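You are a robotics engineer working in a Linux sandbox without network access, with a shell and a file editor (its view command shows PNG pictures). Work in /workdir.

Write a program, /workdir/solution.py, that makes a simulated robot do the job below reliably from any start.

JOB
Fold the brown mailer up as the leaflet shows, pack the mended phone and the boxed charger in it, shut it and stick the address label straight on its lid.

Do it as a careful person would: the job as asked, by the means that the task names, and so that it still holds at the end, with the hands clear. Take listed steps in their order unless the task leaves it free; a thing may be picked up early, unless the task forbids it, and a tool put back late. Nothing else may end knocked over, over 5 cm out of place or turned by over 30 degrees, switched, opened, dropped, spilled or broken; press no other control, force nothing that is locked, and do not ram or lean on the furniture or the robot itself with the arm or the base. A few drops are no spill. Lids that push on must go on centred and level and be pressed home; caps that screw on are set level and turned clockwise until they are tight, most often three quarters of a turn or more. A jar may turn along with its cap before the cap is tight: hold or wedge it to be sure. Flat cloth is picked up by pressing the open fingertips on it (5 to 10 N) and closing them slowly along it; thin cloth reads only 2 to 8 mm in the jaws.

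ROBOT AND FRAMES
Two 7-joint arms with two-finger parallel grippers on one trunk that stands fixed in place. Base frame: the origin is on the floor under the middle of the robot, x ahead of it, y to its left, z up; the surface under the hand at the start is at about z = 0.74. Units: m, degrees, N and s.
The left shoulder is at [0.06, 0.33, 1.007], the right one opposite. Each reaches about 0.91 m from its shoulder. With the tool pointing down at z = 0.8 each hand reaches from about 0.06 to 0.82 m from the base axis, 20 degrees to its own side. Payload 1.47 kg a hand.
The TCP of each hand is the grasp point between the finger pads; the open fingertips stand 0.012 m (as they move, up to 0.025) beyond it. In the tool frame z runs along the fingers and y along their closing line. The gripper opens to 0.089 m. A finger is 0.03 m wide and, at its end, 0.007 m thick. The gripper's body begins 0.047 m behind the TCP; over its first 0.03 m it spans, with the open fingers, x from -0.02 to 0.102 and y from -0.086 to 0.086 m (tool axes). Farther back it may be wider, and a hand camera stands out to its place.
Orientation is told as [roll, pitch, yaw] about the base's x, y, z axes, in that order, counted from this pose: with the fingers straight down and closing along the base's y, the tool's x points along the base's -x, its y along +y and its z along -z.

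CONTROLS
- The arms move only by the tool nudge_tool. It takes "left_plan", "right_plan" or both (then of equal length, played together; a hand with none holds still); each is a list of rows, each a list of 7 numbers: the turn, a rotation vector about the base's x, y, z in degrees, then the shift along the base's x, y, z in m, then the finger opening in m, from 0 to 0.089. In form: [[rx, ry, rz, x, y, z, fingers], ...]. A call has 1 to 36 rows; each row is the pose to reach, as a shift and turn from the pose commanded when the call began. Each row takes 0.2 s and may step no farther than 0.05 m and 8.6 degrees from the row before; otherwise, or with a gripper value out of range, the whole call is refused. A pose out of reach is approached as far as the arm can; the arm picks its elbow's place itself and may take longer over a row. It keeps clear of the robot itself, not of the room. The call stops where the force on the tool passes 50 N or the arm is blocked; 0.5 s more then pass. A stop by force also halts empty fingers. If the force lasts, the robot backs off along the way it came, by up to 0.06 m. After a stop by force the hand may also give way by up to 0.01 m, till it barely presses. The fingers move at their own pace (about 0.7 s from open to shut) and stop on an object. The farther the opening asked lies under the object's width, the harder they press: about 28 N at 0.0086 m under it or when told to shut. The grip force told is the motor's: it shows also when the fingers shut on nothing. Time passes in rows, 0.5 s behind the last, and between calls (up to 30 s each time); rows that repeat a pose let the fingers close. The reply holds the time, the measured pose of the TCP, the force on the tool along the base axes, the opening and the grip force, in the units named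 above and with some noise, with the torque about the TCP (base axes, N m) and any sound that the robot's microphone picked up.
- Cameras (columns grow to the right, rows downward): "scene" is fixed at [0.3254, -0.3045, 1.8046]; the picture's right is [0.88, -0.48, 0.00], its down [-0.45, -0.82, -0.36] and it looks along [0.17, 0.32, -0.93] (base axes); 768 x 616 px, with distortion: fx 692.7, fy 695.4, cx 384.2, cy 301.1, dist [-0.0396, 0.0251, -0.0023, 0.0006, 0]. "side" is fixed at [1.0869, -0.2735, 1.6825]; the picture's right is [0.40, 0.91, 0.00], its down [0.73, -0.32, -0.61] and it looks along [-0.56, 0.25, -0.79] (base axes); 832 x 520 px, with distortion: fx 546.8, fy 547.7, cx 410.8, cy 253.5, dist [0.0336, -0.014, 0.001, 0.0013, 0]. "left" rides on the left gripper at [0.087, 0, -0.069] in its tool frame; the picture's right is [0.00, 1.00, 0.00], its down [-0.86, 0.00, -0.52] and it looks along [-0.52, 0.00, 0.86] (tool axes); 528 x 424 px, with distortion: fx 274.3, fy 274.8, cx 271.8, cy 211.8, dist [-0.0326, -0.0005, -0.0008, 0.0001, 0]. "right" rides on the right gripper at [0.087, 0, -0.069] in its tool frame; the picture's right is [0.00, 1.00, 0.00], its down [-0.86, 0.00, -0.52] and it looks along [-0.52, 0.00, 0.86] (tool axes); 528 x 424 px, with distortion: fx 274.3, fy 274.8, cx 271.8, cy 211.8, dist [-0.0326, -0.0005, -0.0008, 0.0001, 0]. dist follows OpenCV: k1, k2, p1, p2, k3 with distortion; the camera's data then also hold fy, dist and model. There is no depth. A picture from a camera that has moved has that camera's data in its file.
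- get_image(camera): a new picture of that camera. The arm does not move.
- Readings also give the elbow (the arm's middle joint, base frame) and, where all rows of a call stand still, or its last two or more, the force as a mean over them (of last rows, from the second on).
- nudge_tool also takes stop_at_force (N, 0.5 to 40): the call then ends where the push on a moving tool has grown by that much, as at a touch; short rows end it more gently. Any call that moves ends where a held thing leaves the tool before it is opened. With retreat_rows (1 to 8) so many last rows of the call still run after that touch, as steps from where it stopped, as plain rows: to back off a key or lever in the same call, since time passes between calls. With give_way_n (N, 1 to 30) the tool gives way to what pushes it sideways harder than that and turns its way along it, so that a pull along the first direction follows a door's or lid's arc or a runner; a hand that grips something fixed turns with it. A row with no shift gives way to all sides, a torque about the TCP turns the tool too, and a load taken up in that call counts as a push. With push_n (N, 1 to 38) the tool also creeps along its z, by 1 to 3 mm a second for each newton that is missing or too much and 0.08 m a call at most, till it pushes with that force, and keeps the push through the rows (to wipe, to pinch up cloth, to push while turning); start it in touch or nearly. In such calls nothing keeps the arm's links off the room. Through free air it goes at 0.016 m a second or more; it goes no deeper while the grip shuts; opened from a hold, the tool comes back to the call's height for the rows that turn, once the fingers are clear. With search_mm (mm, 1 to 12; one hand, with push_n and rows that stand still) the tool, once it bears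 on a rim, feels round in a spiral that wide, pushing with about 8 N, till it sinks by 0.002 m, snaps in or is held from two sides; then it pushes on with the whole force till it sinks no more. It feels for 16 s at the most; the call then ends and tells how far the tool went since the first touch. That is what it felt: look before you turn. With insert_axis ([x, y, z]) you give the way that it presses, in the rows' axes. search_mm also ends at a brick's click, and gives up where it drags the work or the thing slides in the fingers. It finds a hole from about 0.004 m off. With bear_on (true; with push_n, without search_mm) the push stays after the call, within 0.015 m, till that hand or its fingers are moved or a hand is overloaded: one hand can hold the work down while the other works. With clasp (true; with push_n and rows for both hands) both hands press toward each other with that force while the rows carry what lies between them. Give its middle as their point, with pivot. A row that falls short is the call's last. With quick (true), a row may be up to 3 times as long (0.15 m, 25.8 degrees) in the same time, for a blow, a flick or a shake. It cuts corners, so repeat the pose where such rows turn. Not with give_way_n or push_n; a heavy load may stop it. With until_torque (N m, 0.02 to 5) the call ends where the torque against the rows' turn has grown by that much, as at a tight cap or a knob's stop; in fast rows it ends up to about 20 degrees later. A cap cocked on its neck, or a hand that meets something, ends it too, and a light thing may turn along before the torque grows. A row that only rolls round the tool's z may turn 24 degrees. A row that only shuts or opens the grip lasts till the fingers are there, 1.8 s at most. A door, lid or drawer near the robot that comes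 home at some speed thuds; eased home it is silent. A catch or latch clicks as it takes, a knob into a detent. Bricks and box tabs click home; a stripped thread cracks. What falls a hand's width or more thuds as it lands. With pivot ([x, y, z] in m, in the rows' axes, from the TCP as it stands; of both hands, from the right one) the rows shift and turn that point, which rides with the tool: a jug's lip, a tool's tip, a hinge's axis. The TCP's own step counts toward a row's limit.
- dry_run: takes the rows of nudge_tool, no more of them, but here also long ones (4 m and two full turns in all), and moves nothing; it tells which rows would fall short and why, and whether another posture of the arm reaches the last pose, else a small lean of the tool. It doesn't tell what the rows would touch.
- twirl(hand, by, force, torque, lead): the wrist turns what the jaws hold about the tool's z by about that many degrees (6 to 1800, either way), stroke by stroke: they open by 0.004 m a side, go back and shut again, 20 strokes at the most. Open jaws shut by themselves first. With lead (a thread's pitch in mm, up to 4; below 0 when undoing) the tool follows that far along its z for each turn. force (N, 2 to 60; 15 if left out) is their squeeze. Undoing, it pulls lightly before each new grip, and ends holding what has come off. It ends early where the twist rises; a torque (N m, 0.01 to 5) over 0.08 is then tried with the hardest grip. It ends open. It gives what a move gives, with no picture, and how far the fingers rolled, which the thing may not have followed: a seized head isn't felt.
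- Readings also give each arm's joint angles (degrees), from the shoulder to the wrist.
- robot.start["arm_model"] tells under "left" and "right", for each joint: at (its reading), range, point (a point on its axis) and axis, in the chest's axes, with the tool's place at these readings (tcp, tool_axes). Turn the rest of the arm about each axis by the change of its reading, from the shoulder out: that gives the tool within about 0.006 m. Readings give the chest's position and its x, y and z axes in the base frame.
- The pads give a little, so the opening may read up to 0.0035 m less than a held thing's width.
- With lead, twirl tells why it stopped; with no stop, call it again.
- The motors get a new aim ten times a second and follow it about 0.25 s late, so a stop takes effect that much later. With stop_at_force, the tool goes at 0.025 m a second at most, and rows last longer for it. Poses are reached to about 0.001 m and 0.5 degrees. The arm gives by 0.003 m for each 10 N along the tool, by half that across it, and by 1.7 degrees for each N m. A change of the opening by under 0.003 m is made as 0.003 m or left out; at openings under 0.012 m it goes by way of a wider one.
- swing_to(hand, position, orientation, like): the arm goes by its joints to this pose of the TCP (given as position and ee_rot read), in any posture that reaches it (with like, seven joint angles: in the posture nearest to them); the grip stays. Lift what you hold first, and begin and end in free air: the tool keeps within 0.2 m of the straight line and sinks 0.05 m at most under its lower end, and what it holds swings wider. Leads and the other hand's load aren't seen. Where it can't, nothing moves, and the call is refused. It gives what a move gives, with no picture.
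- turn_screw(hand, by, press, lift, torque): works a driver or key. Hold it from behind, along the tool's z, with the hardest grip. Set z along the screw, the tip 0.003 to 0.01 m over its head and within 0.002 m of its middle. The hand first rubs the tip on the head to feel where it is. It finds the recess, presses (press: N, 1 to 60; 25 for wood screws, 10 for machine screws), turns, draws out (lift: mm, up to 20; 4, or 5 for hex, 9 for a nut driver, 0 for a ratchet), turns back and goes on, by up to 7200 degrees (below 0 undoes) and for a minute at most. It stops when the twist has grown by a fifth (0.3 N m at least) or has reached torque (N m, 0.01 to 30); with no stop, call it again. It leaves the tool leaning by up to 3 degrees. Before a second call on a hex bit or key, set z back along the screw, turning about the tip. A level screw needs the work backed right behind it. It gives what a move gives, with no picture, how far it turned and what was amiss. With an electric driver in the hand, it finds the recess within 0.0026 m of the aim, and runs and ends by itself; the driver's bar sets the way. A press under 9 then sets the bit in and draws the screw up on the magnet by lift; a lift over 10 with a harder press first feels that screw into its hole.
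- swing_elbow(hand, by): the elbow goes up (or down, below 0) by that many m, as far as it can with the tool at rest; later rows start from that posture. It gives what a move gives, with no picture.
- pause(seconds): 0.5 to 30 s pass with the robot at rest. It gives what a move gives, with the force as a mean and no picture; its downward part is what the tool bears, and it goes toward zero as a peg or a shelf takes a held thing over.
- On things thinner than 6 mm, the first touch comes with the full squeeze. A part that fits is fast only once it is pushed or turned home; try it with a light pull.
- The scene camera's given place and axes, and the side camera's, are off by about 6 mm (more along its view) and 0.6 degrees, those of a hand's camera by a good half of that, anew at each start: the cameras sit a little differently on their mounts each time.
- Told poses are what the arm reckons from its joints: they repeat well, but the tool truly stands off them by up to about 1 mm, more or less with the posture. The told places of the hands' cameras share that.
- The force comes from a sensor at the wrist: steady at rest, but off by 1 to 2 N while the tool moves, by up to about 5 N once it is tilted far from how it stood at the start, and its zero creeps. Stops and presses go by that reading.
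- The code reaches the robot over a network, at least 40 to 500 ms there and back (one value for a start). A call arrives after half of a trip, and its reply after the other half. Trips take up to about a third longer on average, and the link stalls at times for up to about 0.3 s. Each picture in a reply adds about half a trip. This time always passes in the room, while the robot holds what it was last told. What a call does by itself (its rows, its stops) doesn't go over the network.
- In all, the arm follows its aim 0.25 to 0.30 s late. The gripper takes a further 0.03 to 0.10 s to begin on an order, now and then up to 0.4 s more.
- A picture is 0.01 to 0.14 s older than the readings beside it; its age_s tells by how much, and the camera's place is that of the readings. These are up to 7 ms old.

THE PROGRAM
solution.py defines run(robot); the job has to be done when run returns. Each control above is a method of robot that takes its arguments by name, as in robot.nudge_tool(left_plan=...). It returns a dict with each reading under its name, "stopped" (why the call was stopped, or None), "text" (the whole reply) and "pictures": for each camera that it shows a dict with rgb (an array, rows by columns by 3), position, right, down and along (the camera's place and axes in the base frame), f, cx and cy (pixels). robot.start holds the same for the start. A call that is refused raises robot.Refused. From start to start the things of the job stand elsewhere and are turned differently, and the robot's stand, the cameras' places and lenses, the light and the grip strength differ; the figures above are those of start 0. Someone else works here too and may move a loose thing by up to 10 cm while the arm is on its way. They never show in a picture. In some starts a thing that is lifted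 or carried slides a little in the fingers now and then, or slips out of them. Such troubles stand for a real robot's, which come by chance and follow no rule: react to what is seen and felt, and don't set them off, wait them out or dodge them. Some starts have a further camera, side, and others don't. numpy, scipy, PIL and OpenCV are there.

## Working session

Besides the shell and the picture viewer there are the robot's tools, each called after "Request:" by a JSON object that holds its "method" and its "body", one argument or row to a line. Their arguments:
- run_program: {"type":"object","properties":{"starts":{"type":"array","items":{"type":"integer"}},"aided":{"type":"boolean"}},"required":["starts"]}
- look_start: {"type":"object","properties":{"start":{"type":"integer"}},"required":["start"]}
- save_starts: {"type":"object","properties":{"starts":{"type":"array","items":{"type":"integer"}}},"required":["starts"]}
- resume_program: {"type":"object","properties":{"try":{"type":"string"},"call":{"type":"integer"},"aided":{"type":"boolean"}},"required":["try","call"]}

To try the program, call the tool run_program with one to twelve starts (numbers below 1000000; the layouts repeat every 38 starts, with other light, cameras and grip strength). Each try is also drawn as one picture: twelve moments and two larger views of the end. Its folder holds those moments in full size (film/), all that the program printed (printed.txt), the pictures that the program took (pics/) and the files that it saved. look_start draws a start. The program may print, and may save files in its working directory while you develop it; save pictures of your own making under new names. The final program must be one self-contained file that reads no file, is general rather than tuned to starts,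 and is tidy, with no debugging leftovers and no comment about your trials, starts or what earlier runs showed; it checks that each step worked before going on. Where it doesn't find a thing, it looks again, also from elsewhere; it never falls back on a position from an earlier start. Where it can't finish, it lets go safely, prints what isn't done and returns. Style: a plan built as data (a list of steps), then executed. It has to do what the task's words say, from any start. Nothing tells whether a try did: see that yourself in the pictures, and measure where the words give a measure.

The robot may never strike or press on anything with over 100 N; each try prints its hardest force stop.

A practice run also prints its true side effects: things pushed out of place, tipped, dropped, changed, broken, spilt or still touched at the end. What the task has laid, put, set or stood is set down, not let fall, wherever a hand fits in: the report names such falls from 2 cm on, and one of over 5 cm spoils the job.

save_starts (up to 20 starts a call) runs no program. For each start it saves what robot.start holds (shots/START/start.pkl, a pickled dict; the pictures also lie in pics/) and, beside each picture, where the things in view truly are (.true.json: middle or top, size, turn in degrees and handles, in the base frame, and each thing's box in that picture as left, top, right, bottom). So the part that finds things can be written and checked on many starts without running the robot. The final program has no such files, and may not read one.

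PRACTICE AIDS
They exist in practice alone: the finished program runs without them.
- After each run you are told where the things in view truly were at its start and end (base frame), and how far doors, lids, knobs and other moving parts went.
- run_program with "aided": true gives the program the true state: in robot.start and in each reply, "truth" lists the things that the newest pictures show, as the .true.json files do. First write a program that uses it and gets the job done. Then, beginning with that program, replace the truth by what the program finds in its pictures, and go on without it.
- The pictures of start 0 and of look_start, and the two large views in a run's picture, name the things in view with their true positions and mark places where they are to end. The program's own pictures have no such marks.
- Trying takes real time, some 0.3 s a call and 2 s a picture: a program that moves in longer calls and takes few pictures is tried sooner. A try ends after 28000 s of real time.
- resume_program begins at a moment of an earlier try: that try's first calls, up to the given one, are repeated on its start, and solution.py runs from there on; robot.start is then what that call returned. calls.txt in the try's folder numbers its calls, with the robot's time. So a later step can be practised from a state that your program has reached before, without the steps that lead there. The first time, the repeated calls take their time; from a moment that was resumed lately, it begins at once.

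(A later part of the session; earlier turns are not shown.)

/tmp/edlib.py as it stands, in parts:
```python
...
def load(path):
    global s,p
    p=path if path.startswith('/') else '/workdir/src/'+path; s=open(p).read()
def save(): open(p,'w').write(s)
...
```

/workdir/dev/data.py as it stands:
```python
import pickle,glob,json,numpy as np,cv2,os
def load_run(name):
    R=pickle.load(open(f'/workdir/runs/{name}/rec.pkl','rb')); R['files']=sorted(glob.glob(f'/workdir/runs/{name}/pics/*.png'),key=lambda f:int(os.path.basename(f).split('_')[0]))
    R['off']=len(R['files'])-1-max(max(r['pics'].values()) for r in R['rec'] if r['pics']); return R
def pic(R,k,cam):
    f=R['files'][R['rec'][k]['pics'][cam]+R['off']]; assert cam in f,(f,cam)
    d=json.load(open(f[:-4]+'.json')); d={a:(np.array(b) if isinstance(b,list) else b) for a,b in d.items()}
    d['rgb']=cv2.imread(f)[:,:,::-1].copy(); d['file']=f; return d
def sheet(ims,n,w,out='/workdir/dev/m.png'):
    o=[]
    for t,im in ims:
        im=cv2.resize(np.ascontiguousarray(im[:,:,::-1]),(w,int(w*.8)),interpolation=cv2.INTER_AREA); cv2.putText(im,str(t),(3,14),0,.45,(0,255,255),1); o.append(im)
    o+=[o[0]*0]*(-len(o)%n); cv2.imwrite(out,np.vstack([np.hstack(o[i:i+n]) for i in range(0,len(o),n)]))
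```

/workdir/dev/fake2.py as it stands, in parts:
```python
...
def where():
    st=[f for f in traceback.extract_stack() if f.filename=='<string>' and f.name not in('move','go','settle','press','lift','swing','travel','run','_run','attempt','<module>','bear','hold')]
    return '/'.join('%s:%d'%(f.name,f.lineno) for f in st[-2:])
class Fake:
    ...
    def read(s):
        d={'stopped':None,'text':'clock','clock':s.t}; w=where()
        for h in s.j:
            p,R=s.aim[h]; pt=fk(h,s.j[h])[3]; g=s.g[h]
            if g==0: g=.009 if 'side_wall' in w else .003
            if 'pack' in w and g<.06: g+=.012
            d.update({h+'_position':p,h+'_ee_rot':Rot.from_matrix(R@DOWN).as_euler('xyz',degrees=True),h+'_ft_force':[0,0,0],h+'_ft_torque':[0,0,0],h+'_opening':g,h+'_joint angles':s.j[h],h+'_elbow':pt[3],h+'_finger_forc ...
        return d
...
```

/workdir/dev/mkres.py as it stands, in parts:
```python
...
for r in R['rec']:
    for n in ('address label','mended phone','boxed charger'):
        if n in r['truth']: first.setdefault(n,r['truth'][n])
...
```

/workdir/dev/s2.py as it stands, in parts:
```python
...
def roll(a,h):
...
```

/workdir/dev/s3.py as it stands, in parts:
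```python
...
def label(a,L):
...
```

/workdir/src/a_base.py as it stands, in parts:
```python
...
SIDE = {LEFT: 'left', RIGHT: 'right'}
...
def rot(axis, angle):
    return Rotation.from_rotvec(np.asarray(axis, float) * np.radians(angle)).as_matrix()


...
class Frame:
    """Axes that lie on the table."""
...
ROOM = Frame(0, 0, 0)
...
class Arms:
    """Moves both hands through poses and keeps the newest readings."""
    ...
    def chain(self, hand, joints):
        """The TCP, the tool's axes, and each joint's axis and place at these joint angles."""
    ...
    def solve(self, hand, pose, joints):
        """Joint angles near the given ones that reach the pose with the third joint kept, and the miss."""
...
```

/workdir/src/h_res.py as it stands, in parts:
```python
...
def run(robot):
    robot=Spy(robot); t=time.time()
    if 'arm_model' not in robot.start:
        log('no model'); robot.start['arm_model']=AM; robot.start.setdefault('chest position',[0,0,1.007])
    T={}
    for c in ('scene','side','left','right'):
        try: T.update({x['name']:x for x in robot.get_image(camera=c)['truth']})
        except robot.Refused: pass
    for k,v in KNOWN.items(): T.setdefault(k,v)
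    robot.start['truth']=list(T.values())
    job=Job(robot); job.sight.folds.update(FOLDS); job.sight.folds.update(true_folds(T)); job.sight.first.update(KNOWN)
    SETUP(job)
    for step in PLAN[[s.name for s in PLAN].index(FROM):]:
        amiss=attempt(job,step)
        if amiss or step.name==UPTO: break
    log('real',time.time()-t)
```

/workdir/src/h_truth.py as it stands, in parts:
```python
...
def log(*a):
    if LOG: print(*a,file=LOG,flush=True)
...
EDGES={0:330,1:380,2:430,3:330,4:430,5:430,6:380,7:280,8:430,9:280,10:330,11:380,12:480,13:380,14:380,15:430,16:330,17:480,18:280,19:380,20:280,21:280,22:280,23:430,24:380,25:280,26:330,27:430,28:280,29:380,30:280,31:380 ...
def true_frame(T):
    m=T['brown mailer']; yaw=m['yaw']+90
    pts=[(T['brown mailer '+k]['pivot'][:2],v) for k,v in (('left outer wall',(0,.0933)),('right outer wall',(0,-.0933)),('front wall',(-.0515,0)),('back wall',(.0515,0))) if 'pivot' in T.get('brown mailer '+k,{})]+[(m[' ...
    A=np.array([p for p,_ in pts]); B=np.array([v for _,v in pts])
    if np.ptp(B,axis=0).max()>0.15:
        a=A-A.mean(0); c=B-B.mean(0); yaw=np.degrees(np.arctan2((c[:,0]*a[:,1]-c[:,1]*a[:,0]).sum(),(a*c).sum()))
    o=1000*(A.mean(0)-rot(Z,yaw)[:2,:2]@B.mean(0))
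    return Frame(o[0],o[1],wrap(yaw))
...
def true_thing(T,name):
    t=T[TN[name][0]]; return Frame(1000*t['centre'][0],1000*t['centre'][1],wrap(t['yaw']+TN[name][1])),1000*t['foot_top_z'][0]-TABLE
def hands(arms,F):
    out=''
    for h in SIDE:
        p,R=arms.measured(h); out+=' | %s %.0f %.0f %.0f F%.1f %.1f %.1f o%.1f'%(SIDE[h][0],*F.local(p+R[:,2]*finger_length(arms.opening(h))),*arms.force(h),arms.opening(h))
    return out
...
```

View /workdir/dev/m.png

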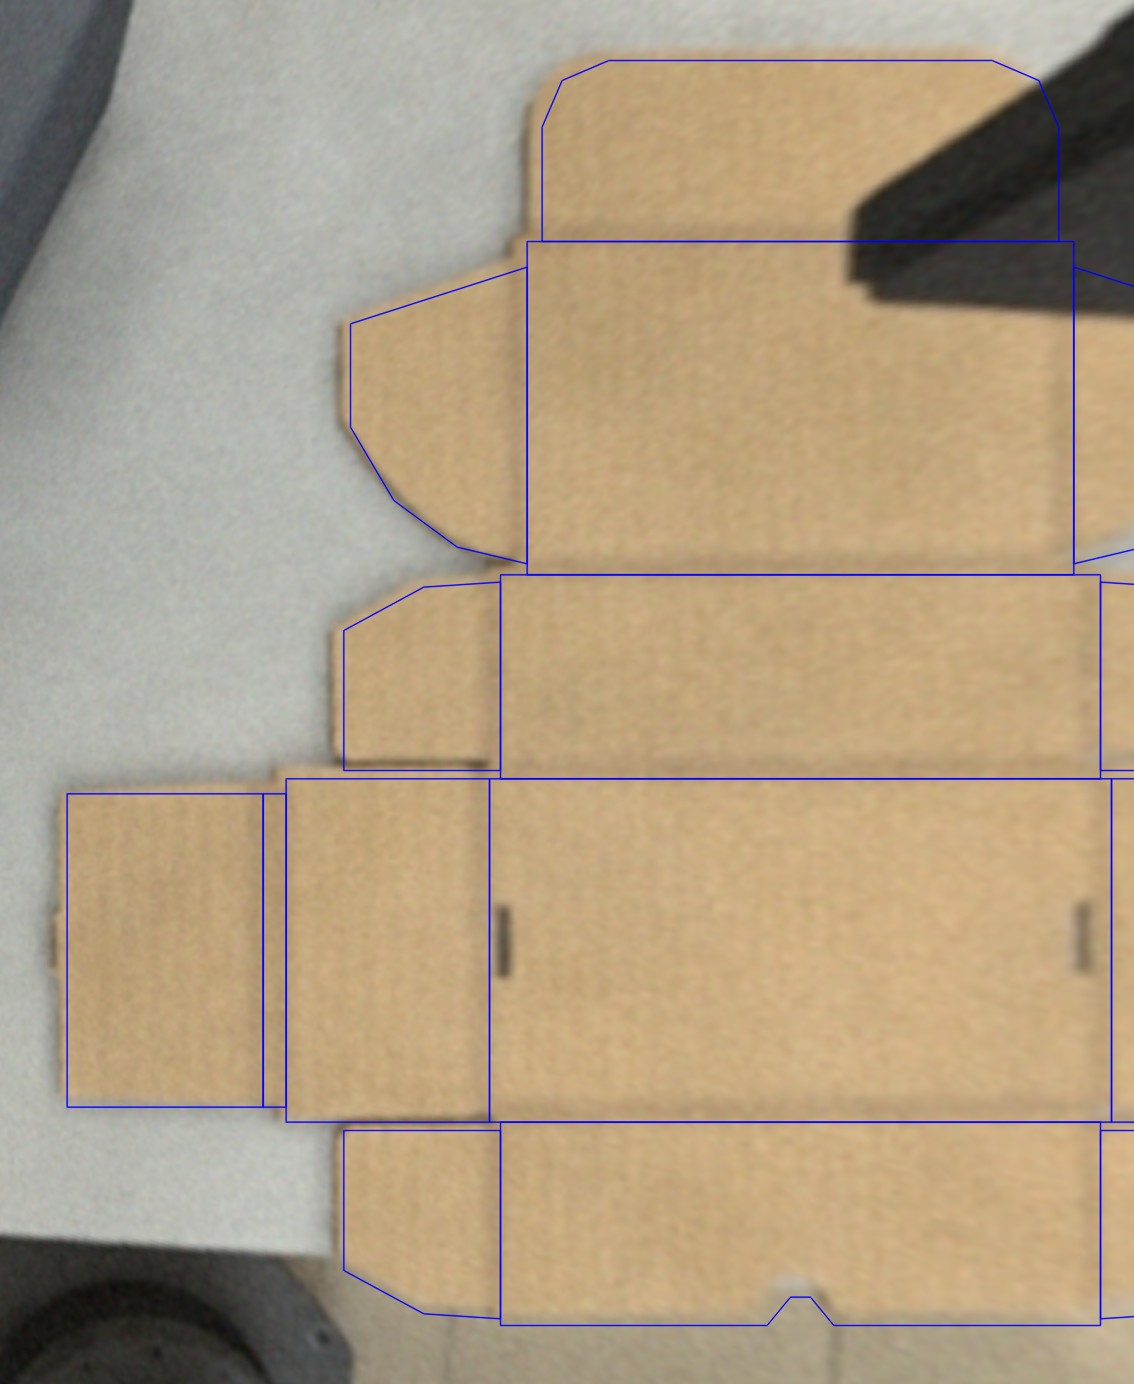

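```bash
cd /workdir; cat > src/b_shape.py <<'E'
# ---------------------------------------------------------------- the shape of the mailer

CARD = 3.0
Panel = namedtuple('Panel', 'parent hinge toward corners')


def sided(hand, part):
    return f'{SIDE[hand]} {part}'


def both_sides(corners):
    return corners + [(u, -v) for u, v in corners[::-1]]


def rectangle(u0, u1, v0, v1):
    return [(u0, v0), (u1, v0), (u1, v1), (u0, v1)]


def outline_points(corners, spacing, z=0):
    corners = np.c_[corners, np.full(len(corners), z)]
    return np.concatenate([np.linspace(a, b, max(1, round(np.linalg.norm(b - a) / spacing)), endpoint=False)
                           for a, b in zip(corners, np.roll(corners, -1, axis=0))])


def blank_panels():
    """The panels of the flat blank: each with its parent, a point of its crease, the way it extends, and its corners."""
    panels = {
        'floor': Panel(None, (0, 0), (1, 0), rectangle(-51.5, 51.5, -93.3, 93.3)),
        'front wall': Panel('floor', (-51.5, 0), (-1, 0), rectangle(-112.5, -51.5, -90, 90)),
        'back wall': Panel('floor', (51.5, 0), (1, 0), rectangle(51.5, 112.7, -90, 90)),
        'lid': Panel('back wall', (112.7, 0), (1, 0), rectangle(112.7, 212.7, -82, 82)),
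        'tuck flap': Panel('lid', (212.7, 0), (1, 0), both_sides([(212.7, 77.5), (247, 77.5), (261, 71.5), (267, 57.5)]))}
    ear = [(54, 90), (54, 137), (96, 137), (109, 113), (110.5, 90)]
    for hand in SIDE:
        for name, parent, crease, corners in (
                ('front ear', 'front wall', 90, [(-u, v) for u, v in ear]),
                ('back ear', 'back wall', 90, ear),
                ('outer wall', 'floor', 93.3, rectangle(-51.5, 51.5, 93.3, 154.3)),
                ('wall top', sided(hand, 'outer wall'), 154.3, rectangle(-47, 47, 154.3, 161.2)),
                ('inner wall', sided(hand, 'wall top'), 161.2, rectangle(-47, 47, 161.2, 220)),
                ('lid wing', 'lid', 82, [(116, 82), (121, 103), (135, 122), (157, 135), (188, 135), (205, 82)])):
            panels[sided(hand, name)] = Panel(parent, (0, hand * crease), (0, hand), [(u, hand * v) for u, v in corners])
    return panels


PANELS = blank_panels()
CREASES = list(PANELS)[1:]


def borne_by(name):
    """The panel and those that it hangs on."""
    return [name] + borne_by(PANELS[name].parent) if name else []


class Mailer:
    """The mailer's panels in the room's axes, for a place on the table and the angles of its creases."""

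    RIMS = [outline_points(panel.corners, 7, CARD / 2) for panel in PANELS.values()]
    RIDES_ON = np.repeat([[crease in borne_by(name) for crease in CREASES] for name in PANELS], list(map(len, RIMS)), axis=0)

    def __init__(self, frame, folds):
        self.frame, self.hinges, self.rims, self.faces = frame, [], [], []
        placed = {None: (frame.axes, frame.origin)}
        for (name, panel), rim in zip(PANELS.items(), self.RIMS):
            turn, shift = placed[panel.parent]
            point, axis = np.array([*panel.hinge, CARD / 2]), np.cross([*panel.toward, 0], Z)
            self.hinges.append((turn @ axis, turn @ point + shift))
            own = rot(axis, folds.get(name, 0))
            turn, shift = placed[name] = turn @ own, shift + turn @ (point - own @ point)
            self.rims.append(rim @ turn.T + shift)
            self.faces.append(turn[:, 2] * CARD / 2)

    def slabs(self):
        return [np.r_[rim + face, rim - face] for rim, face in zip(self.rims, self.faces)]

    def contours(self, eye):
        """Points along the panels' rims as seen from the eye, and the outward normals of their planes of sight."""
        points, normals = [], []
        for rim, face in zip(self.rims, self.faces):
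            along = np.roll(rim, -1, axis=0) - rim
            middles = rim + along / 2
            normal = np.cross(middles - eye, along)
            normal *= (np.sign(np.sum(normal * (middles - rim.mean(axis=0)), axis=1)) / np.linalg.norm(normal, axis=1))[:, None]
            points.append(middles + np.outer(np.sign(normal @ face), face))
            normals.append(normal)
        return np.concatenate(points), np.concatenate(normals)


E
cat > src/b_sight.py <<'E'
# ---------------------------------------------------------------- pictures

CAMERAS = 'scene', 'left', 'right'
BALL = np.array([d / np.linalg.norm(d) for d in itertools.product((-1, 0, 1), repeat=3) if any(d)])


def bulk(arms, hand):
    """Clouds of points whose hulls cover the light parts of an arm; the fingers are told by their blackness."""
    place, axes, _, joints = arms.chain(hand, arms.joints(hand))
    wrist, left, right, back, camera = place + np.array([(0, 0, -130), (0, 30, -78), (0, -30, -78), (-40, 0, -105), (90, 0, -90)]) @ axes.T
    rods = ((joints[1], joints[2], 75), (joints[2], joints[3], 85), (joints[3], joints[4], 80), (joints[4], joints[6], 70),
            (joints[6], wrist, 55), (left, right, 45), (back, camera, 30))
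    return [(np.linspace(a, b, 4)[:, None] + radius * BALL).reshape(-1, 3) for a, b, radius in rods]


def grown(mask, pixels):
    return cv2.dilate(mask.astype(np.uint8), np.ones((2 * pixels + 1,) * 2, np.uint8)) > 0


def sample(image, pixels):
    return ndimage.map_coordinates(image, [pixels[..., 1], pixels[..., 0]], output=float, order=1)


class View:
    """One picture without its distortion, and its camera's place."""

    def __init__(self, camera, picture, hidden):
        self.camera, self.f, self.centre = camera, picture['f'], np.array([picture['cx'], picture['cy']])
        lens, self.lens = [np.array([[self.f, 0, self.centre[0]], [0, fy, self.centre[1]], [0, 0, 1]])
                           for fy in (picture.get('fy', self.f), self.f)]
        rgb = cv2.undistort(np.ascontiguousarray(picture['rgb'], np.uint8), lens, np.array(picture.get('dist', [0.0] * 5), float), None, self.lens)
        self.rgb = cv2.GaussianBlur(rgb.astype(np.float32), (0, 0), 0.7) + 3
        self.told = 1000 * np.array(picture['position']), np.array([picture[axis] for axis in ('right', 'down', 'along')])
        self.correct(np.zeros(6))
        self.free = ~self.cover(hidden)

    def correct(self, error):
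        """Set the camera off from its told place by this shift and turn in its own axes."""
        eye, axes = self.told
        self.eye, self.axes = eye + error[:3] @ axes, rot(error[3:], 1).T @ axes

    def project(self, points):
        local = (points - self.eye) @ self.axes.T
        return self.centre + self.f * local[..., :2] / np.maximum(local[..., 2:], 10), local[..., 2]

    def cover(self, clouds):
        """The pixels within the hulls of these clouds of points."""
        mask = np.zeros(self.rgb.shape[:2], np.uint8)
        for cloud in clouds:
            pixels, depth = self.project(cloud)
            if np.sum(depth > 10) > 2:
                cv2.fillConvexPoly(mask, cv2.convexHull((8 * pixels[depth > 10]).astype(np.int32)), 1, shift=3)
        return mask > 0

    def weigh(self, table, ground, board):
        """Rate each pixel from bare table (0) to card (1); plain pixels are those with nothing but table behind the card."""
        self.colours = self.rgb / table
        self.card = np.clip(np.log(self.colours[..., 0] / self.colours[..., 2]) / 0.55, -0.1, 1.2)
        black = (self.colours.mean(axis=2) < 0.42) & (self.card < 0.7)
        self.plain = self.free & self.cover([ground]) & ~self.cover(board) & ~grown(~grown(~black, 2), 4)

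    def silhouette(self, mailer):
        """Which contour points of the mailer border on the background; the points, their normals, and both in the picture."""
        points, normals = mailer.contours(self.eye)
        pixels, depth = self.project(points)
        across = normals @ self.axes[:2].T
        across *= (self.f / np.maximum(depth, 10) / np.sum(across ** 2, axis=1))[:, None]
        outward = across / np.linalg.norm(across, axis=1)[:, None]
        mask = self.cover(mailer.slabs()).astype(np.float32)
        inner, near, far = (sample(mask, pixels + k * outward) for k in (-2.5, 2, 6))
        kept = np.flatnonzero((depth > 30) & (inner > 0.5) & (near < 0.5) & (far < 0.5))
        return kept, points[kept], normals[kept], pixels[kept], across[kept]

    def edges(self, mailer, reach):
        """The plain points of the silhouette, and how far outward of each the card is seen to end (nan: nowhere within reach)."""
        kept, points, normals, pixels, across = self.silhouette(mailer)
        scale = np.linalg.norm(across, axis=1)
        steps = np.arange(-40, 41)
        lines = pixels[:, None] + steps[:, None] * (across / scale[:, None])[:, None]
        plain = ndimage.minimum_filter1d(sample(self.plain.astype(np.float32), lines), 7) > 0.9
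        fall = -5 * ndimage.gaussian_filter1d(sample(self.card, lines), 1.6, order=1)
        off = np.abs(steps) / (2 + reach * scale[:, None])
        peaks = plain & (off < 1) & (fall > 0.35) & (fall == ndimage.maximum_filter1d(fall, 5))
        best = np.clip(np.argmax(peaks * (np.minimum(fall, 0.8) + 0.5 - 0.5 * off), axis=1), 1, len(steps) - 2)
        before, top, after = (fall[np.arange(len(best)), best + k] for k in (-1, 0, 1))
        found = (steps[best] + (after - before) / np.maximum(4 * top - 2 * before - 2 * after, 1e-6)) / scale
        found[~peaks.any(axis=1)] = np.nan
        usable = plain[:, len(steps) // 2]
        return kept[usable], points[usable], normals[usable], found[usable], np.hypot(1, 0.8 / scale[usable])

    def plan(self, frame, size, z, scale):
        """The colours and the free pixels of a level patch round the frame, with rows along its u and columns along its v."""
        corner = frame.place((scale / 2 - size[0] / 2, scale / 2 - size[1] / 2, z))
        warp = self.lens @ self.axes @ np.c_[scale * frame.axes[:, 1], scale * frame.axes[:, 0], corner - self.eye]
        shape = round(size[1] / scale), round(size[0] / scale)
        rows, columns = np.ogrid[:shape[1], :shape[0]]
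        colours, free = (cv2.warpPerspective(image, warp, shape, flags=cv2.INTER_LINEAR | cv2.WARP_INVERSE_MAP)
                         for image in (self.colours, self.free.astype(np.float32)))
        return colours, (free > 0.9) & (warp[2, 0] * columns + warp[2, 1] * rows + warp[2, 2] > 30)


def table_colour(views):
    """The colour of the table in one camera: that of the least red of its brighter pixels."""
    ground = ROOM.place(outline_points(rectangle(490, 740, -450, 450), 25))
    pixels = np.concatenate([view.rgb[view.free & view.cover([ground])] for view in views])
    pixels = pixels[pixels[:, 1] > 0.6 * np.median(pixels[:, 1])]
    redness = pixels[:, 0] / pixels[:, 2]
    return np.median(pixels[redness < np.percentile(redness, 45)], axis=0)


def table_edge(views):
    """The x at which all the views show a straight change of colour."""
    size, contrasts = (420, 700), []
    for view in views:
        colours, free = view.plan(Frame(400, 0, 0), size, 0, 1)
        change = np.linalg.norm(ndimage.gaussian_filter1d(np.log(colours + 0.05), 1.5, axis=0, order=1), axis=2)
        free = ndimage.minimum_filter1d(free, 11, axis=0)
        contrasts.append(np.sum(np.minimum(change, 0.04) * free, axis=1) / (free.sum(axis=1) + 100))
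    contrast = np.sum(contrasts, axis=0)
    return 400.5 - size[0] / 2 + np.argmax(ndimage.gaussian_filter1d(contrast - ndimage.median_filter(contrast, 31), 1))


def scan(views, frame, folds, reach, turn):
    """The place within this reach and turn of the frame where the mailer's silhouette fits the views best."""
    shifts = np.array([(x, y, 0) for x, y in itertools.product(np.arange(-reach, reach + 1, 10), repeat=2)])
    yaws = frame.yaw + np.arange(-turn, turn + 1, 5)
    scores = np.zeros((len(yaws), len(shifts)))
    for view in views:
        _, points, normals, _, _ = (part[::3] for part in view.silhouette(Mailer(frame, folds)))
        probes, signs = frame.local(np.r_[points - 9 * normals, points + 9 * normals]), np.repeat([1, -1], len(points))
        rating = np.pad((np.clip(view.card, 0, 1) - 0.5) * view.plain, 1)
        for score, yaw in zip(scores, yaws):
            pixels, _ = view.project(Frame(frame.x, frame.y, yaw).place(probes) + shifts[:, None])
            columns, rows = (np.clip(pixels[..., k] + 1.5, 0, rating.shape[1 - k] - 1).astype(int) for k in (0, 1))
            score += rating[rows, columns] @ signs
    best_yaw, best_shift = np.unravel_index(np.argmax(scores), scores.shape)
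    return Frame(*(frame.origin + shifts[best_shift])[:2], yaws[best_yaw])


Fit = namedtuple('Fit', 'frame folds errors seen matched')


def fit(views, frame, folds, errors, loose_cameras=False):
    """Fit the mailer's place and creases, and if asked the cameras' errors, to the edges of the card in the views."""
    start = np.r_[frame.x, frame.y, frame.yaw, [folds[name] for name in CREASES], np.ravel(errors)]
    firm = [folds[name] == 0 or 87 <= folds[name] <= 91 for name in CREASES]
    camera_spread = np.repeat([6, 0.6, 3, 0.35, 3, 0.35], 3)
    spread = np.r_[8, 8, 3, np.where(firm, 2, 5) * (0.01 if loose_cameras else 1), camera_spread * (1 if loose_cameras else 0.01)]

    def unpacked(state):
        return Frame(*state[:3]), dict(zip(CREASES, state[3:-18])), state[-18:].reshape(3, 6)

    state = start
    for reach in (16, 10, 5, 3) + (3, 3) * loose_cameras:
        frame, folds, errors = unpacked(state)
        mailer, slopes, offs, noises = Mailer(frame, folds), [], [], []
        for view in views:
            camera = CAMERAS.index(view.camera)
            view.correct(errors[camera])
            kept, points, normals, off, noise = view.edges(mailer, reach)

            def turning(axis, pivot):
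                return np.radians(np.sum(normals * np.cross(axis, points - pivot), axis=1))

            slope = np.zeros((len(kept), len(state)))
            slope[:, :3] = np.c_[normals[:, :2], turning(Z, frame.origin)]
            slope[:, 3:-18] = np.transpose([turning(*hinge) for hinge in mailer.hinges[1:]]) * Mailer.RIDES_ON[kept]
            slope[:, -18:][:, 6 * camera:6 * camera + 6] = -np.c_[normals @ view.axes.T, np.transpose([turning(axis, view.eye) for axis in view.axes])]
            slopes.append(slope), offs.append(off), noises.append(noise)
        slope, off, noise = map(np.concatenate, (slopes, offs, noises))
        seen, found = len(off), np.isfinite(off)
        slope, off, noise, change = slope[found], off[found], noise[found], np.zeros(len(state))
        for width in (1, 0.7, 0.5, 0.4):
            weight = (1 + ((off - slope @ change) / (width * reach + noise)) ** 2) ** -2 / (2 * noise) ** 2
            change = np.linalg.solve((slope.T * weight) @ slope + np.diag(spread ** -2), (slope.T * weight) @ off + (start - state) / spread ** 2)
        state = state + change
    return Fit(*unpacked(state), seen, int(np.sum(np.abs(off - slope @ change) < 1.5 * noise)))


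def likeliest(views, frame, before, after):
    """The creases' angles on the way from before to after that explain the views best; in doubt, those after."""
    tried = [{name: before[name] + share * (after[name] - before[name]) for name in CREASES} for share in (1, 0.75, 0.4, 0)]
    wrong = np.array([-150.0, 0, 0, 0])
    for view, (i, folds) in itertools.product(views, enumerate(tried)):
        pixel = np.linalg.norm(frame.place(50 * Z) - view.eye) / view.f
        mask, margin = view.cover(Mailer(frame, folds).slabs()), 1 + round(2.5 / pixel)
        wrong[i] += pixel ** 2 * np.sum(view.plain & ((view.card > 0.7) & ~grown(mask, margin) | (view.card < 0.3) & ~grown(~mask, margin)))
    return tried[np.argmin(wrong)]


E
cat > dev/vis.py <<'E'
import sys,time; sys.path.insert(0,'/workdir/dev')
from data import *
for f in ('a_base','b_shape','b_sight'): exec(compile(open(f'/workdir/src/{f}.py').read(),f,'exec'))
_h=open('/workdir/src/h_truth.py').read(); FAKE=True
exec(_h[:_h.index('def hands')]); exec(_h[_h.index('LABELS='):])
class FR:
    def __init__(s,start): s.start=start
def mkarms(start,now):
    a=Arms.__new__(Arms); a.robot=FR(start); a.now=now; return a
def mkviews(R,k,cams=CAMERAS):
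    r=R['rec'][k]; a=mkarms(R['start'],r['now']); out=[]
    for c in cams:
        if c in r['pics']: out.append(View(c,pic(R,k,c),[cl for h in SIDE if SIDE[h]!=c for cl in bulk(a,h)]))
    return out
def overlay(v,mailer=None,reach=3):
    im=np.clip(v.rgb*np.where(v.plain,1,.55)[...,None],0,255).astype(np.uint8).copy()
    if mailer:
        kept,P,N,off,noise=v.edges(mailer,reach); px,_=v.project(P)
        for p,o,n in zip(px,off,noise): cv2.circle(im,tuple(p.round().astype(int)),2,(0,255,0) if abs(o)<1.5*n else (255,0,0) if np.isnan(o) else (0,0,255),-1)
    return im
def ground(edge): return ROOM.place(outline_points(rectangle(edge+4,edge+470,-540,540),25))
E
cat > /tmp/t.py <<'E'
exec(open('/workdir/dev/vis.py').read())
import glob
ims=[]
for run in ['083_start0','083_start1','083_start12','083_start22','084_start49','084_start50','084_start54','084_start60']:
    R=load_run(run); t=time.time()
    V=[v for k in range(5) if R['rec'][k]['kind']=='survey' or k==4 for v in mkviews(R,k)]
    col={c:table_colour([v for v in V if v.camera==c]) for c in CAMERAS}
    for v in V: v.weigh(col[v.camera],ground(270),[])
    e=table_edge(V)
    for v in V: v.weigh(col[v.camera],ground(e+8),[])
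    flat=dict.fromkeys(CREASES,0); t1=time.time()
    F=scan(V[:5],Frame(510,0,0),flat,200,80); t2=time.time()
    f=fit(V,F,flat,np.zeros((3,6)),True); T=true_frame(R['rec'][0]['truth']); e2=table_edge(V)
    print(run,len(V),'edge',e,e2,EDGES[int(run.split('start')[1])%38],'scan %.0f %.0f %.0f'%(F.x-T.x,F.y-T.y,F.yaw-T.yaw),'fit %.1f %.1f %.2f'%(f.frame.x-T.x,f.frame.y-T.y,f.frame.yaw-T.yaw),f.seen,f.matched,'t %.1f %.1f %.1f'%(t1-t,t2-t1,time.time()-t2),[col[c].astype(int).tolist() for c in CAMERAS])
    if run in('083_start0','084_start60'): ims+=[(run,overlay(V[i],Mailer(f.frame,flat))) for i in (0,3,7)]
sheet(ims,3,528)
E
python3 /tmp/t.py
```

```text
083_start0 12 edge 327.5 331.5 330 scan 2 -3 -2 fit 0.6 0.8 0.16 1483 1357 t 0.6 1.4 0.4 [[128, 125, 114], [156, 152, 134], [153, 146, 132]]
083_start1 12 edge 378.5 380.5 380 scan -1 6 1 fit 0.4 0.6 -0.40 1404 1312 t 0.5 1.2 0.4 [[115, 120, 116], [135, 139, 134], [169, 171, 165]]
083_start12 12 edge 475.5 481.5 480 scan 4 -1 1 fit 1.7 -1.3 0.31 1089 1022 t 0.5 1.2 0.4 [[161, 154, 145], [148, 147, 140], [178, 170, 161]]
083_start22 12 edge 280.5 281.5 280 scan 8 3 -2 fit 0.1 0.3 -0.27 1496 1403 t 0.5 1.1 0.4 [[137, 130, 116], [123, 119, 110], [170, 159, 146]]
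084_start49 12 edge 383.5 381.5 380 scan -1 -1 3 fit 0.7 0.1 -0.03 1444 1337 t 0.5 1.2 0.4 [[152, 144, 128], [153, 146, 127], [181, 161, 139]]
084_start50 12 edge 481.5 479.5 480 scan 4 -1 1 fit 0.5 -0.0 -0.18 1084 1017 t 0.5 1.2 0.4 [[146, 147, 138], [158, 160, 154], [182, 189, 187]]
084_start54 12 edge 328.5 329.5 330 scan -5 -2 -3 fit 0.4 -0.9 -0.40 1508 1403 t 0.4 1.1 0.4 [[126, 123, 110], [127, 120, 102], [162, 154, 132]]
084_start60 12 edge 280.5 280.5 280 scan 8 3 -2 fit 0.7 0.4 -0.40 1502 1399 t 0.5 1.1 0.4 [[140, 139, 133], [148, 146, 137], [150, 147, 139]]
```

View /workdir/dev/m.png

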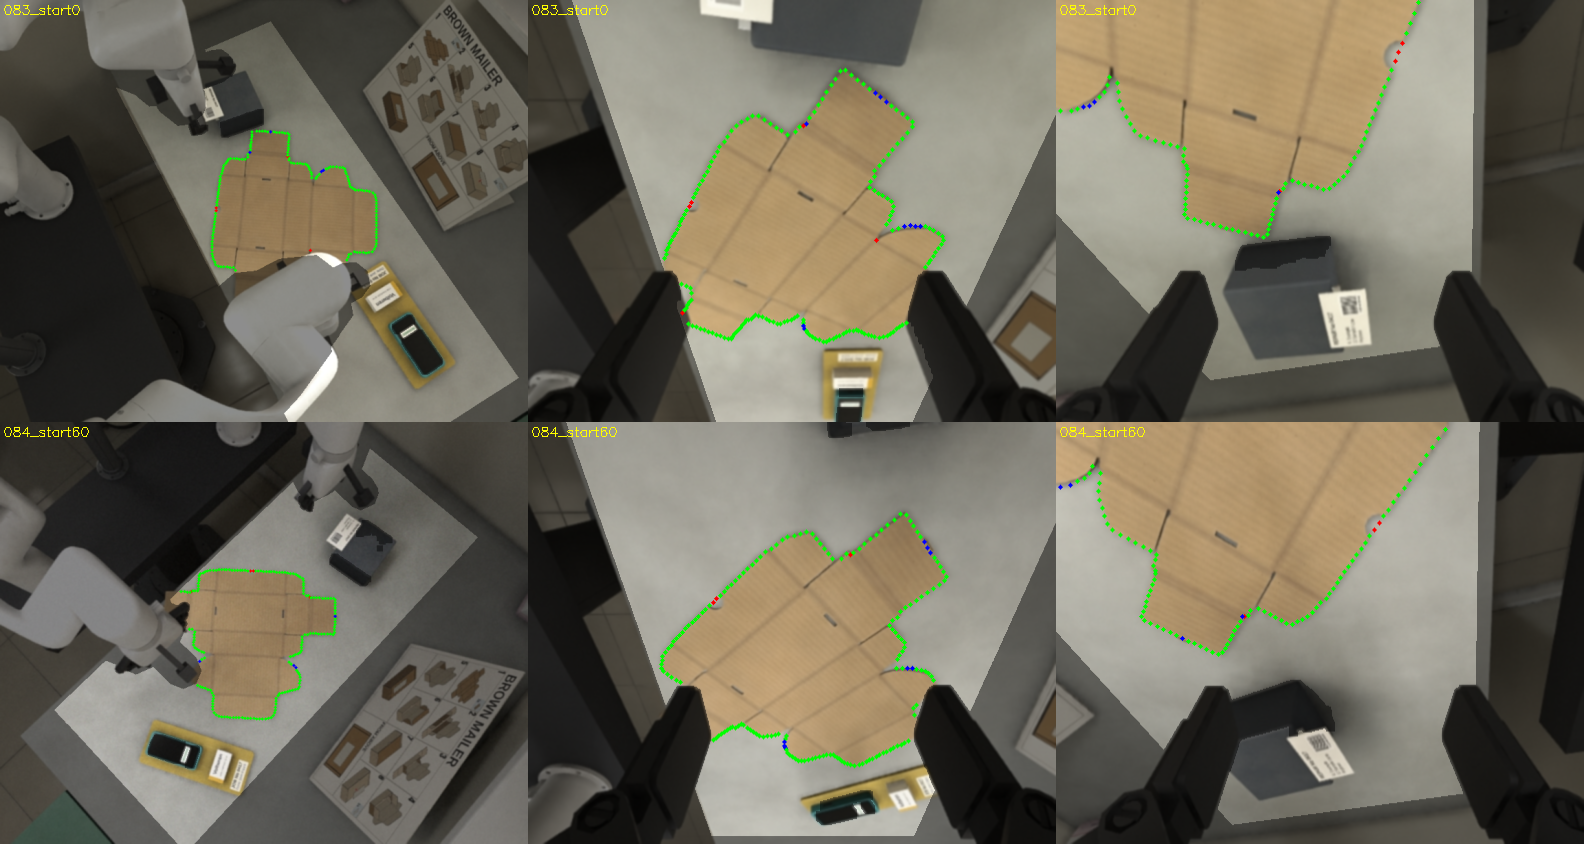

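```bash
cd /workdir; cat > /tmp/t.py <<'E'
exec(open('/workdir/dev/vis.py').read())
RES=[];A={n:[] for n in('phone','charger','label','board')}
for run in ['083_start0','083_start1','083_start12','083_start22','084_start49','084_start50','084_start54','084_start60']:
    R=load_run(run)
    V=[v for k in range(5) if R['rec'][k]['kind']=='survey' or k==4 for v in mkviews(R,k)]
    col={c:table_colour([v for v in V if v.camera==c]) for c in CAMERAS}
    e=EDGES[int(run.split('start')[1])%38]
    for v in V: v.weigh(col[v.camera],ground(e),[])
    flat=dict.fromkeys(CREASES,0); T={}
    for r in R['rec'][:5]: T.update(r['truth'])
    f=fit(V,true_frame(T),flat,np.zeros((3,6)),True)
    for v in V:
        if v.camera!='scene':
            kept,P,N,off,noise=v.edges(Mailer(f.frame,flat),4); RES+=[(k,o) for k,o,n in zip(kept,off,noise) if np.isfinite(o) and n<1.35]
    v=V[0]
    for n,z,size in(('phone',22,(170,110)),('charger',26,(170,110)),('label',75,(260,180)),('board',6,(150,300))):
        if n=='board':
            p,c=[1000*np.array(T[x]['centre']) for x in('mended phone','boxed charger')]; b=p+(c-p)*55/117; F=Frame(b[0],b[1],T['mended phone']['yaw'])
        else: F=true_thing(T,n)[0]
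        c,fr=v.plan(F,size,z,1)
        if fr.mean()>.9: A[n].append(c)
RES=np.array(RES); pts=np.concatenate([r+(np.roll(r,-1,0)-r)/2 for r in Mailer.RIMS])
D={}
for k in np.unique(RES[:,0]).astype(int): D.setdefault((round(pts[k,0]),round(abs(pts[k,1]))),[]).extend(RES[RES[:,0]==k,1])
print(' '.join('%d,%d:%.1f'%(*k,np.median(v)) for k,v in sorted(D.items()) if len(v)>5))
can=np.zeros((620,1500,3)); x=0
for n in A:
    m=np.median(A[n],0); np.save(f'/tmp/{n}.npy',m); m=cv2.resize(m,None,fx=2,fy=2); print(n,len(A[n]),m.shape)
    if n=='board': can[:m.shape[0],x:x+m.shape[1]]=m[:,:1500-x]
    else: can[:m.shape[0],x:x+m.shape[1]]=m; x+=m.shape[1]+10
cv2.imwrite('/workdir/dev/m.png',np.clip(can[:,:,::-1]*150,0,255))
E
python3 /tmp/t.py
```

```text
-112,10:-1.1 -112,17:0.1 -112,24:0.2 -112,31:0.2 -112,38:0.2 -112,45:0.2 -112,52:0.2 -112,59:0.2 -112,66:0.2 -112,73:0.2 -112,80:0.2 -112,87:0.1 -110,94:0.1 -110,102:0.2 -109,109:0.1 -107,116:-0.2 -104,122:-0.4 -101,128:-0.6 -98,134:-0.8 -92,137:0.2 -86,137:0.2 -78,137:0.2 -72,137:0.2 -64,137:0.2 -58,137:-0.7 -52,137:1.7 -52,144:1.6 -52,151:1.5 -48,154:0.9 -47,158:2.0 -47,165:1.5 -47,172:1.2 -47,180:1.0 -47,187:0.7 -47,194:0.3 -47,202:-0.1 -47,209:-0.4 -47,216:-0.8 -43,220:0.1 -36,220:0.1 -29,220:0.1 -22,220:0.1 -14,220:0.1 -7,220:2.2 0,220:2.4 7,220:2.4 14,220:0.1 22,220:0.1 29,220:0.1 36,220:0.1 43,220:0.1 47,158:1.6 47,165:1.2 47,172:1.0 47,180:0.7 47,187:0.3 47,194:-0.1 47,202:-0.4 47,209:-0.8 47,216:-1.2 48,154:1.2 52,137:1.3 52,144:1.3 52,151:1.3 58,137:-0.5 64,137:0.3 72,137:0.4 78,137:0.4 86,137:0.4 92,137:0.2 98,134:-1.0 101,128:-0.8 104,122:-0.7 107,116:-0.5 109,109:-0.2 110,94:-0.1 110,102:-0.2 118,92:1.1 120,100:0.1 123,106:-0.9 128,112:-1.3 133,119:-2.4 138,124:-2.8 143,127:-1.9 149,130:-1.4 154,133:-1.1 161,135:-0.8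 169,135:-0.9 176,135:-0.9 184,135:-0.9 189,132:-1.0 191,125:-0.7 193,118:-0.5 195,112:-0.2 198,105:-0.0 200,99:0.2 202,92:0.4 204,85:0.8 209,82:1.2 213,78:0.7 216,78:0.2 223,78:0.1 230,78:0.2 237,78:0.2 244,78:0.2 250,76:0.5 258,73:0.1 262,68:0.0 266,61:0.3 267,4:-0.1 267,11:0.0 267,18:0.1 267,25:0.0 267,32:0.1 267,40:-0.0 267,47:-0.1 267,54:-0.1
phone 8 (340, 220, 3)
charger 5 (340, 220, 3)
label 4 (520, 360, 3)
board 5 (300, 600, 3)[ WARN:0@4.322] global loadsave.cpp:1063 imwrite_ Unsupported depth image for selected encoder is fallbacked to CV_8U.
```

View /workdir/dev/m.png

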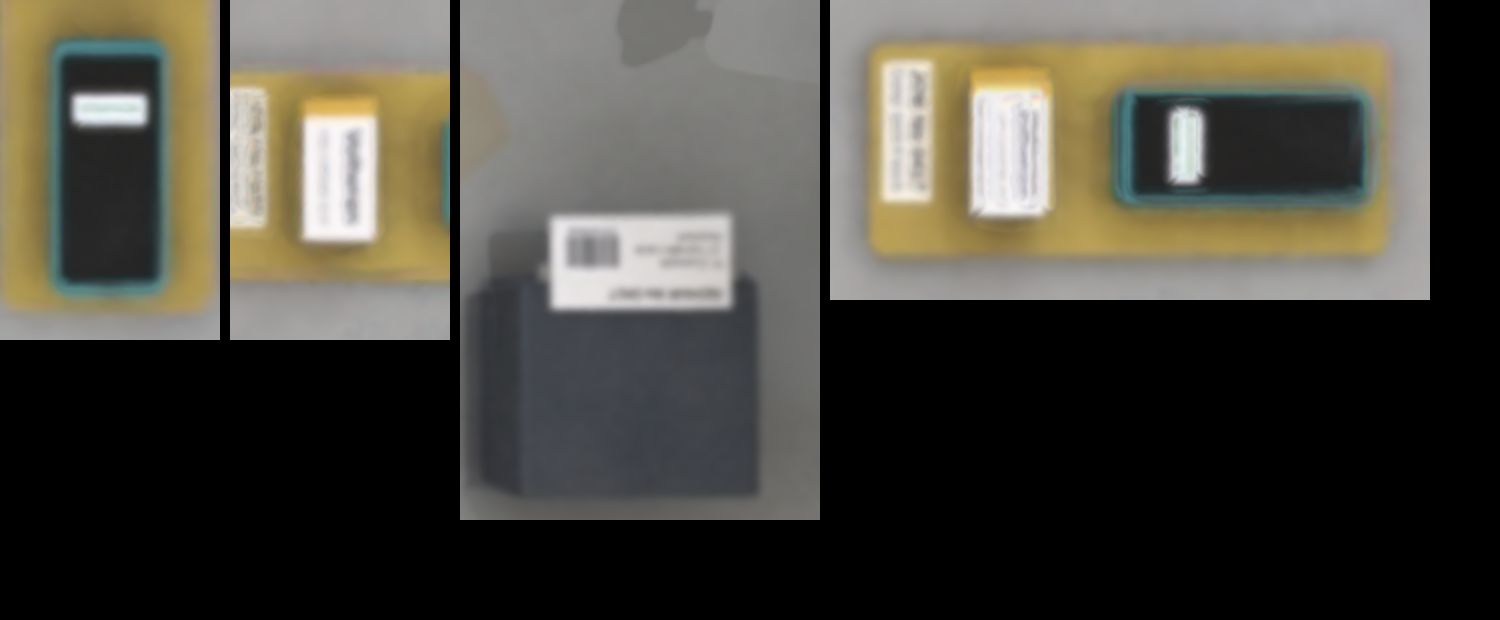

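```bash
cd /workdir; python3 - <<'E'
import numpy as np
def c(n,u,v):
    m=np.load(f'/tmp/{n}.npy'); h,w=m.shape[:2]; return np.round(m[int(h/2+u[0]):int(h/2+u[1]),int(w/2+v[0]):int(w/2+v[1])].reshape(-1,3).mean(0),2)
print('rim',c('phone',(-63,-59),(-15,15)),'screen',c('phone',(0,40),(-15,15)),'stick',c('phone',(-36,-24),(-15,15)))
print('ch white',c('charger',(-20,30),(-15,15)),'band',c('charger',(-34,-28),(-15,15)))
print('label',c('label',(-20,20),(-40,40)),'feeder',c('label',(40,100),(-40,40)),'table',c('label',(-60,-40),(-40,40)))
print('board',c('board',(32,48),(0,100)),'tab',c('board',(60,70),(0,100)),'job',c('board',(-40,20),(-120,-102)))
m=np.load('/tmp/label.npy').mean(2); print(np.round(m[100:260:2,95],1)); print(np.round(m[200,20:160:2],1)); print(np.round(m[140,36:146:1],1))
E
```

```text
rim [0.51 0.83 0.87] screen [0.26 0.26 0.26] stick [1.47 1.54 1.54]
ch white [1.53 1.51 1.52] band [1.46 1.2  0.62]
label [1.33 1.3  1.3 ] feeder [0.44 0.46 0.49] table [0.81 0.8  0.79]
board [1.02 0.88 0.48] tab [1.06 1.05 1.04] job [1.39 1.36 1.31]
[0.7 0.7 0.7 0.9 1.2 1.4 1.4 1.4 1.4 1.4 1.4 1.3 1.2 1.2 1.4 1.5 1.5 1.5
 1.5 1.5 1.5 1.4 1.2 1.1 1.2 1.4 1.3 1.  0.6 0.4 0.4 0.5 0.5 0.5 0.5 0.5
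 0.5 0.5 0.5 0.5 0.5 0.5 0.5 0.5 0.5 0.5 0.5 0.5 0.4 0.4 0.4 0.4 0.4 0.4
 0.5 0.4 0.4 0.4 0.5 0.4 0.4 0.4 0.4 0.5 0.5 0.5 0.5 0.5 0.4 0.4 0.4 0.4
 0.5 0.5 0.5 0.6 0.6 0.6 0.6 0.6]
[0.4 0.4 0.4 0.4 0.4 0.5 0.5 0.5 0.5 0.5 0.5 0.5 0.5 0.5 0.5 0.5 0.5 0.5
 0.5 0.5 0.5 0.5 0.5 0.5 0.5 0.5 0.5 0.5 0.5 0.5 0.5 0.5 0.5 0.5 0.5 0.5
 0.5 0.4 0.4 0.4 0.4 0.5 0.5 0.4 0.5 0.5 0.5 0.5 0.5 0.5 0.5 0.5 0.5 0.4
 0.5 0.5 0.5 0.5 0.4 0.4 0.4 0.4 0.4 0.4 0.5 0.6 0.7 0.7 0.7 0.7]
[0.5 0.5 0.5 0.6 0.6 0.6 0.7 0.8 0.9 1.1 1.3 1.4 1.5 1.5 1.5 1.5 1.5 1.5
 1.5 1.5 1.5 1.5 1.5 1.5 1.5 1.5 1.5 1.5 1.5 1.5 1.5 1.5 1.5 1.5 1.5 1.5
 1.5 1.5 1.5 1.5 1.5 1.5 1.5 1.5 1.5 1.5 1.5 1.5 1.5 1.5 1.5 1.5 1.5 1.5
 1.5 1.5 1.5 1.5 1.5 1.5 1.5 1.5 1.5 1.5 1.5 1.4 1.4 1.4 1.4 1.4 1.4 1.4
 1.4 1.4 1.4 1.4 1.4 1.4 1.4 1.4 1.4 1.4 1.4 1.4 1.4 1.4 1.4 1.4 1.4 1.4
 1.4 1.4 1.4 1.4 1.4 1.4 1.3 1.3 1.2 1.  0.8 0.7 0.5 0.5 0.5 0.4 0.4 0.5
 0.5 0.5]
```

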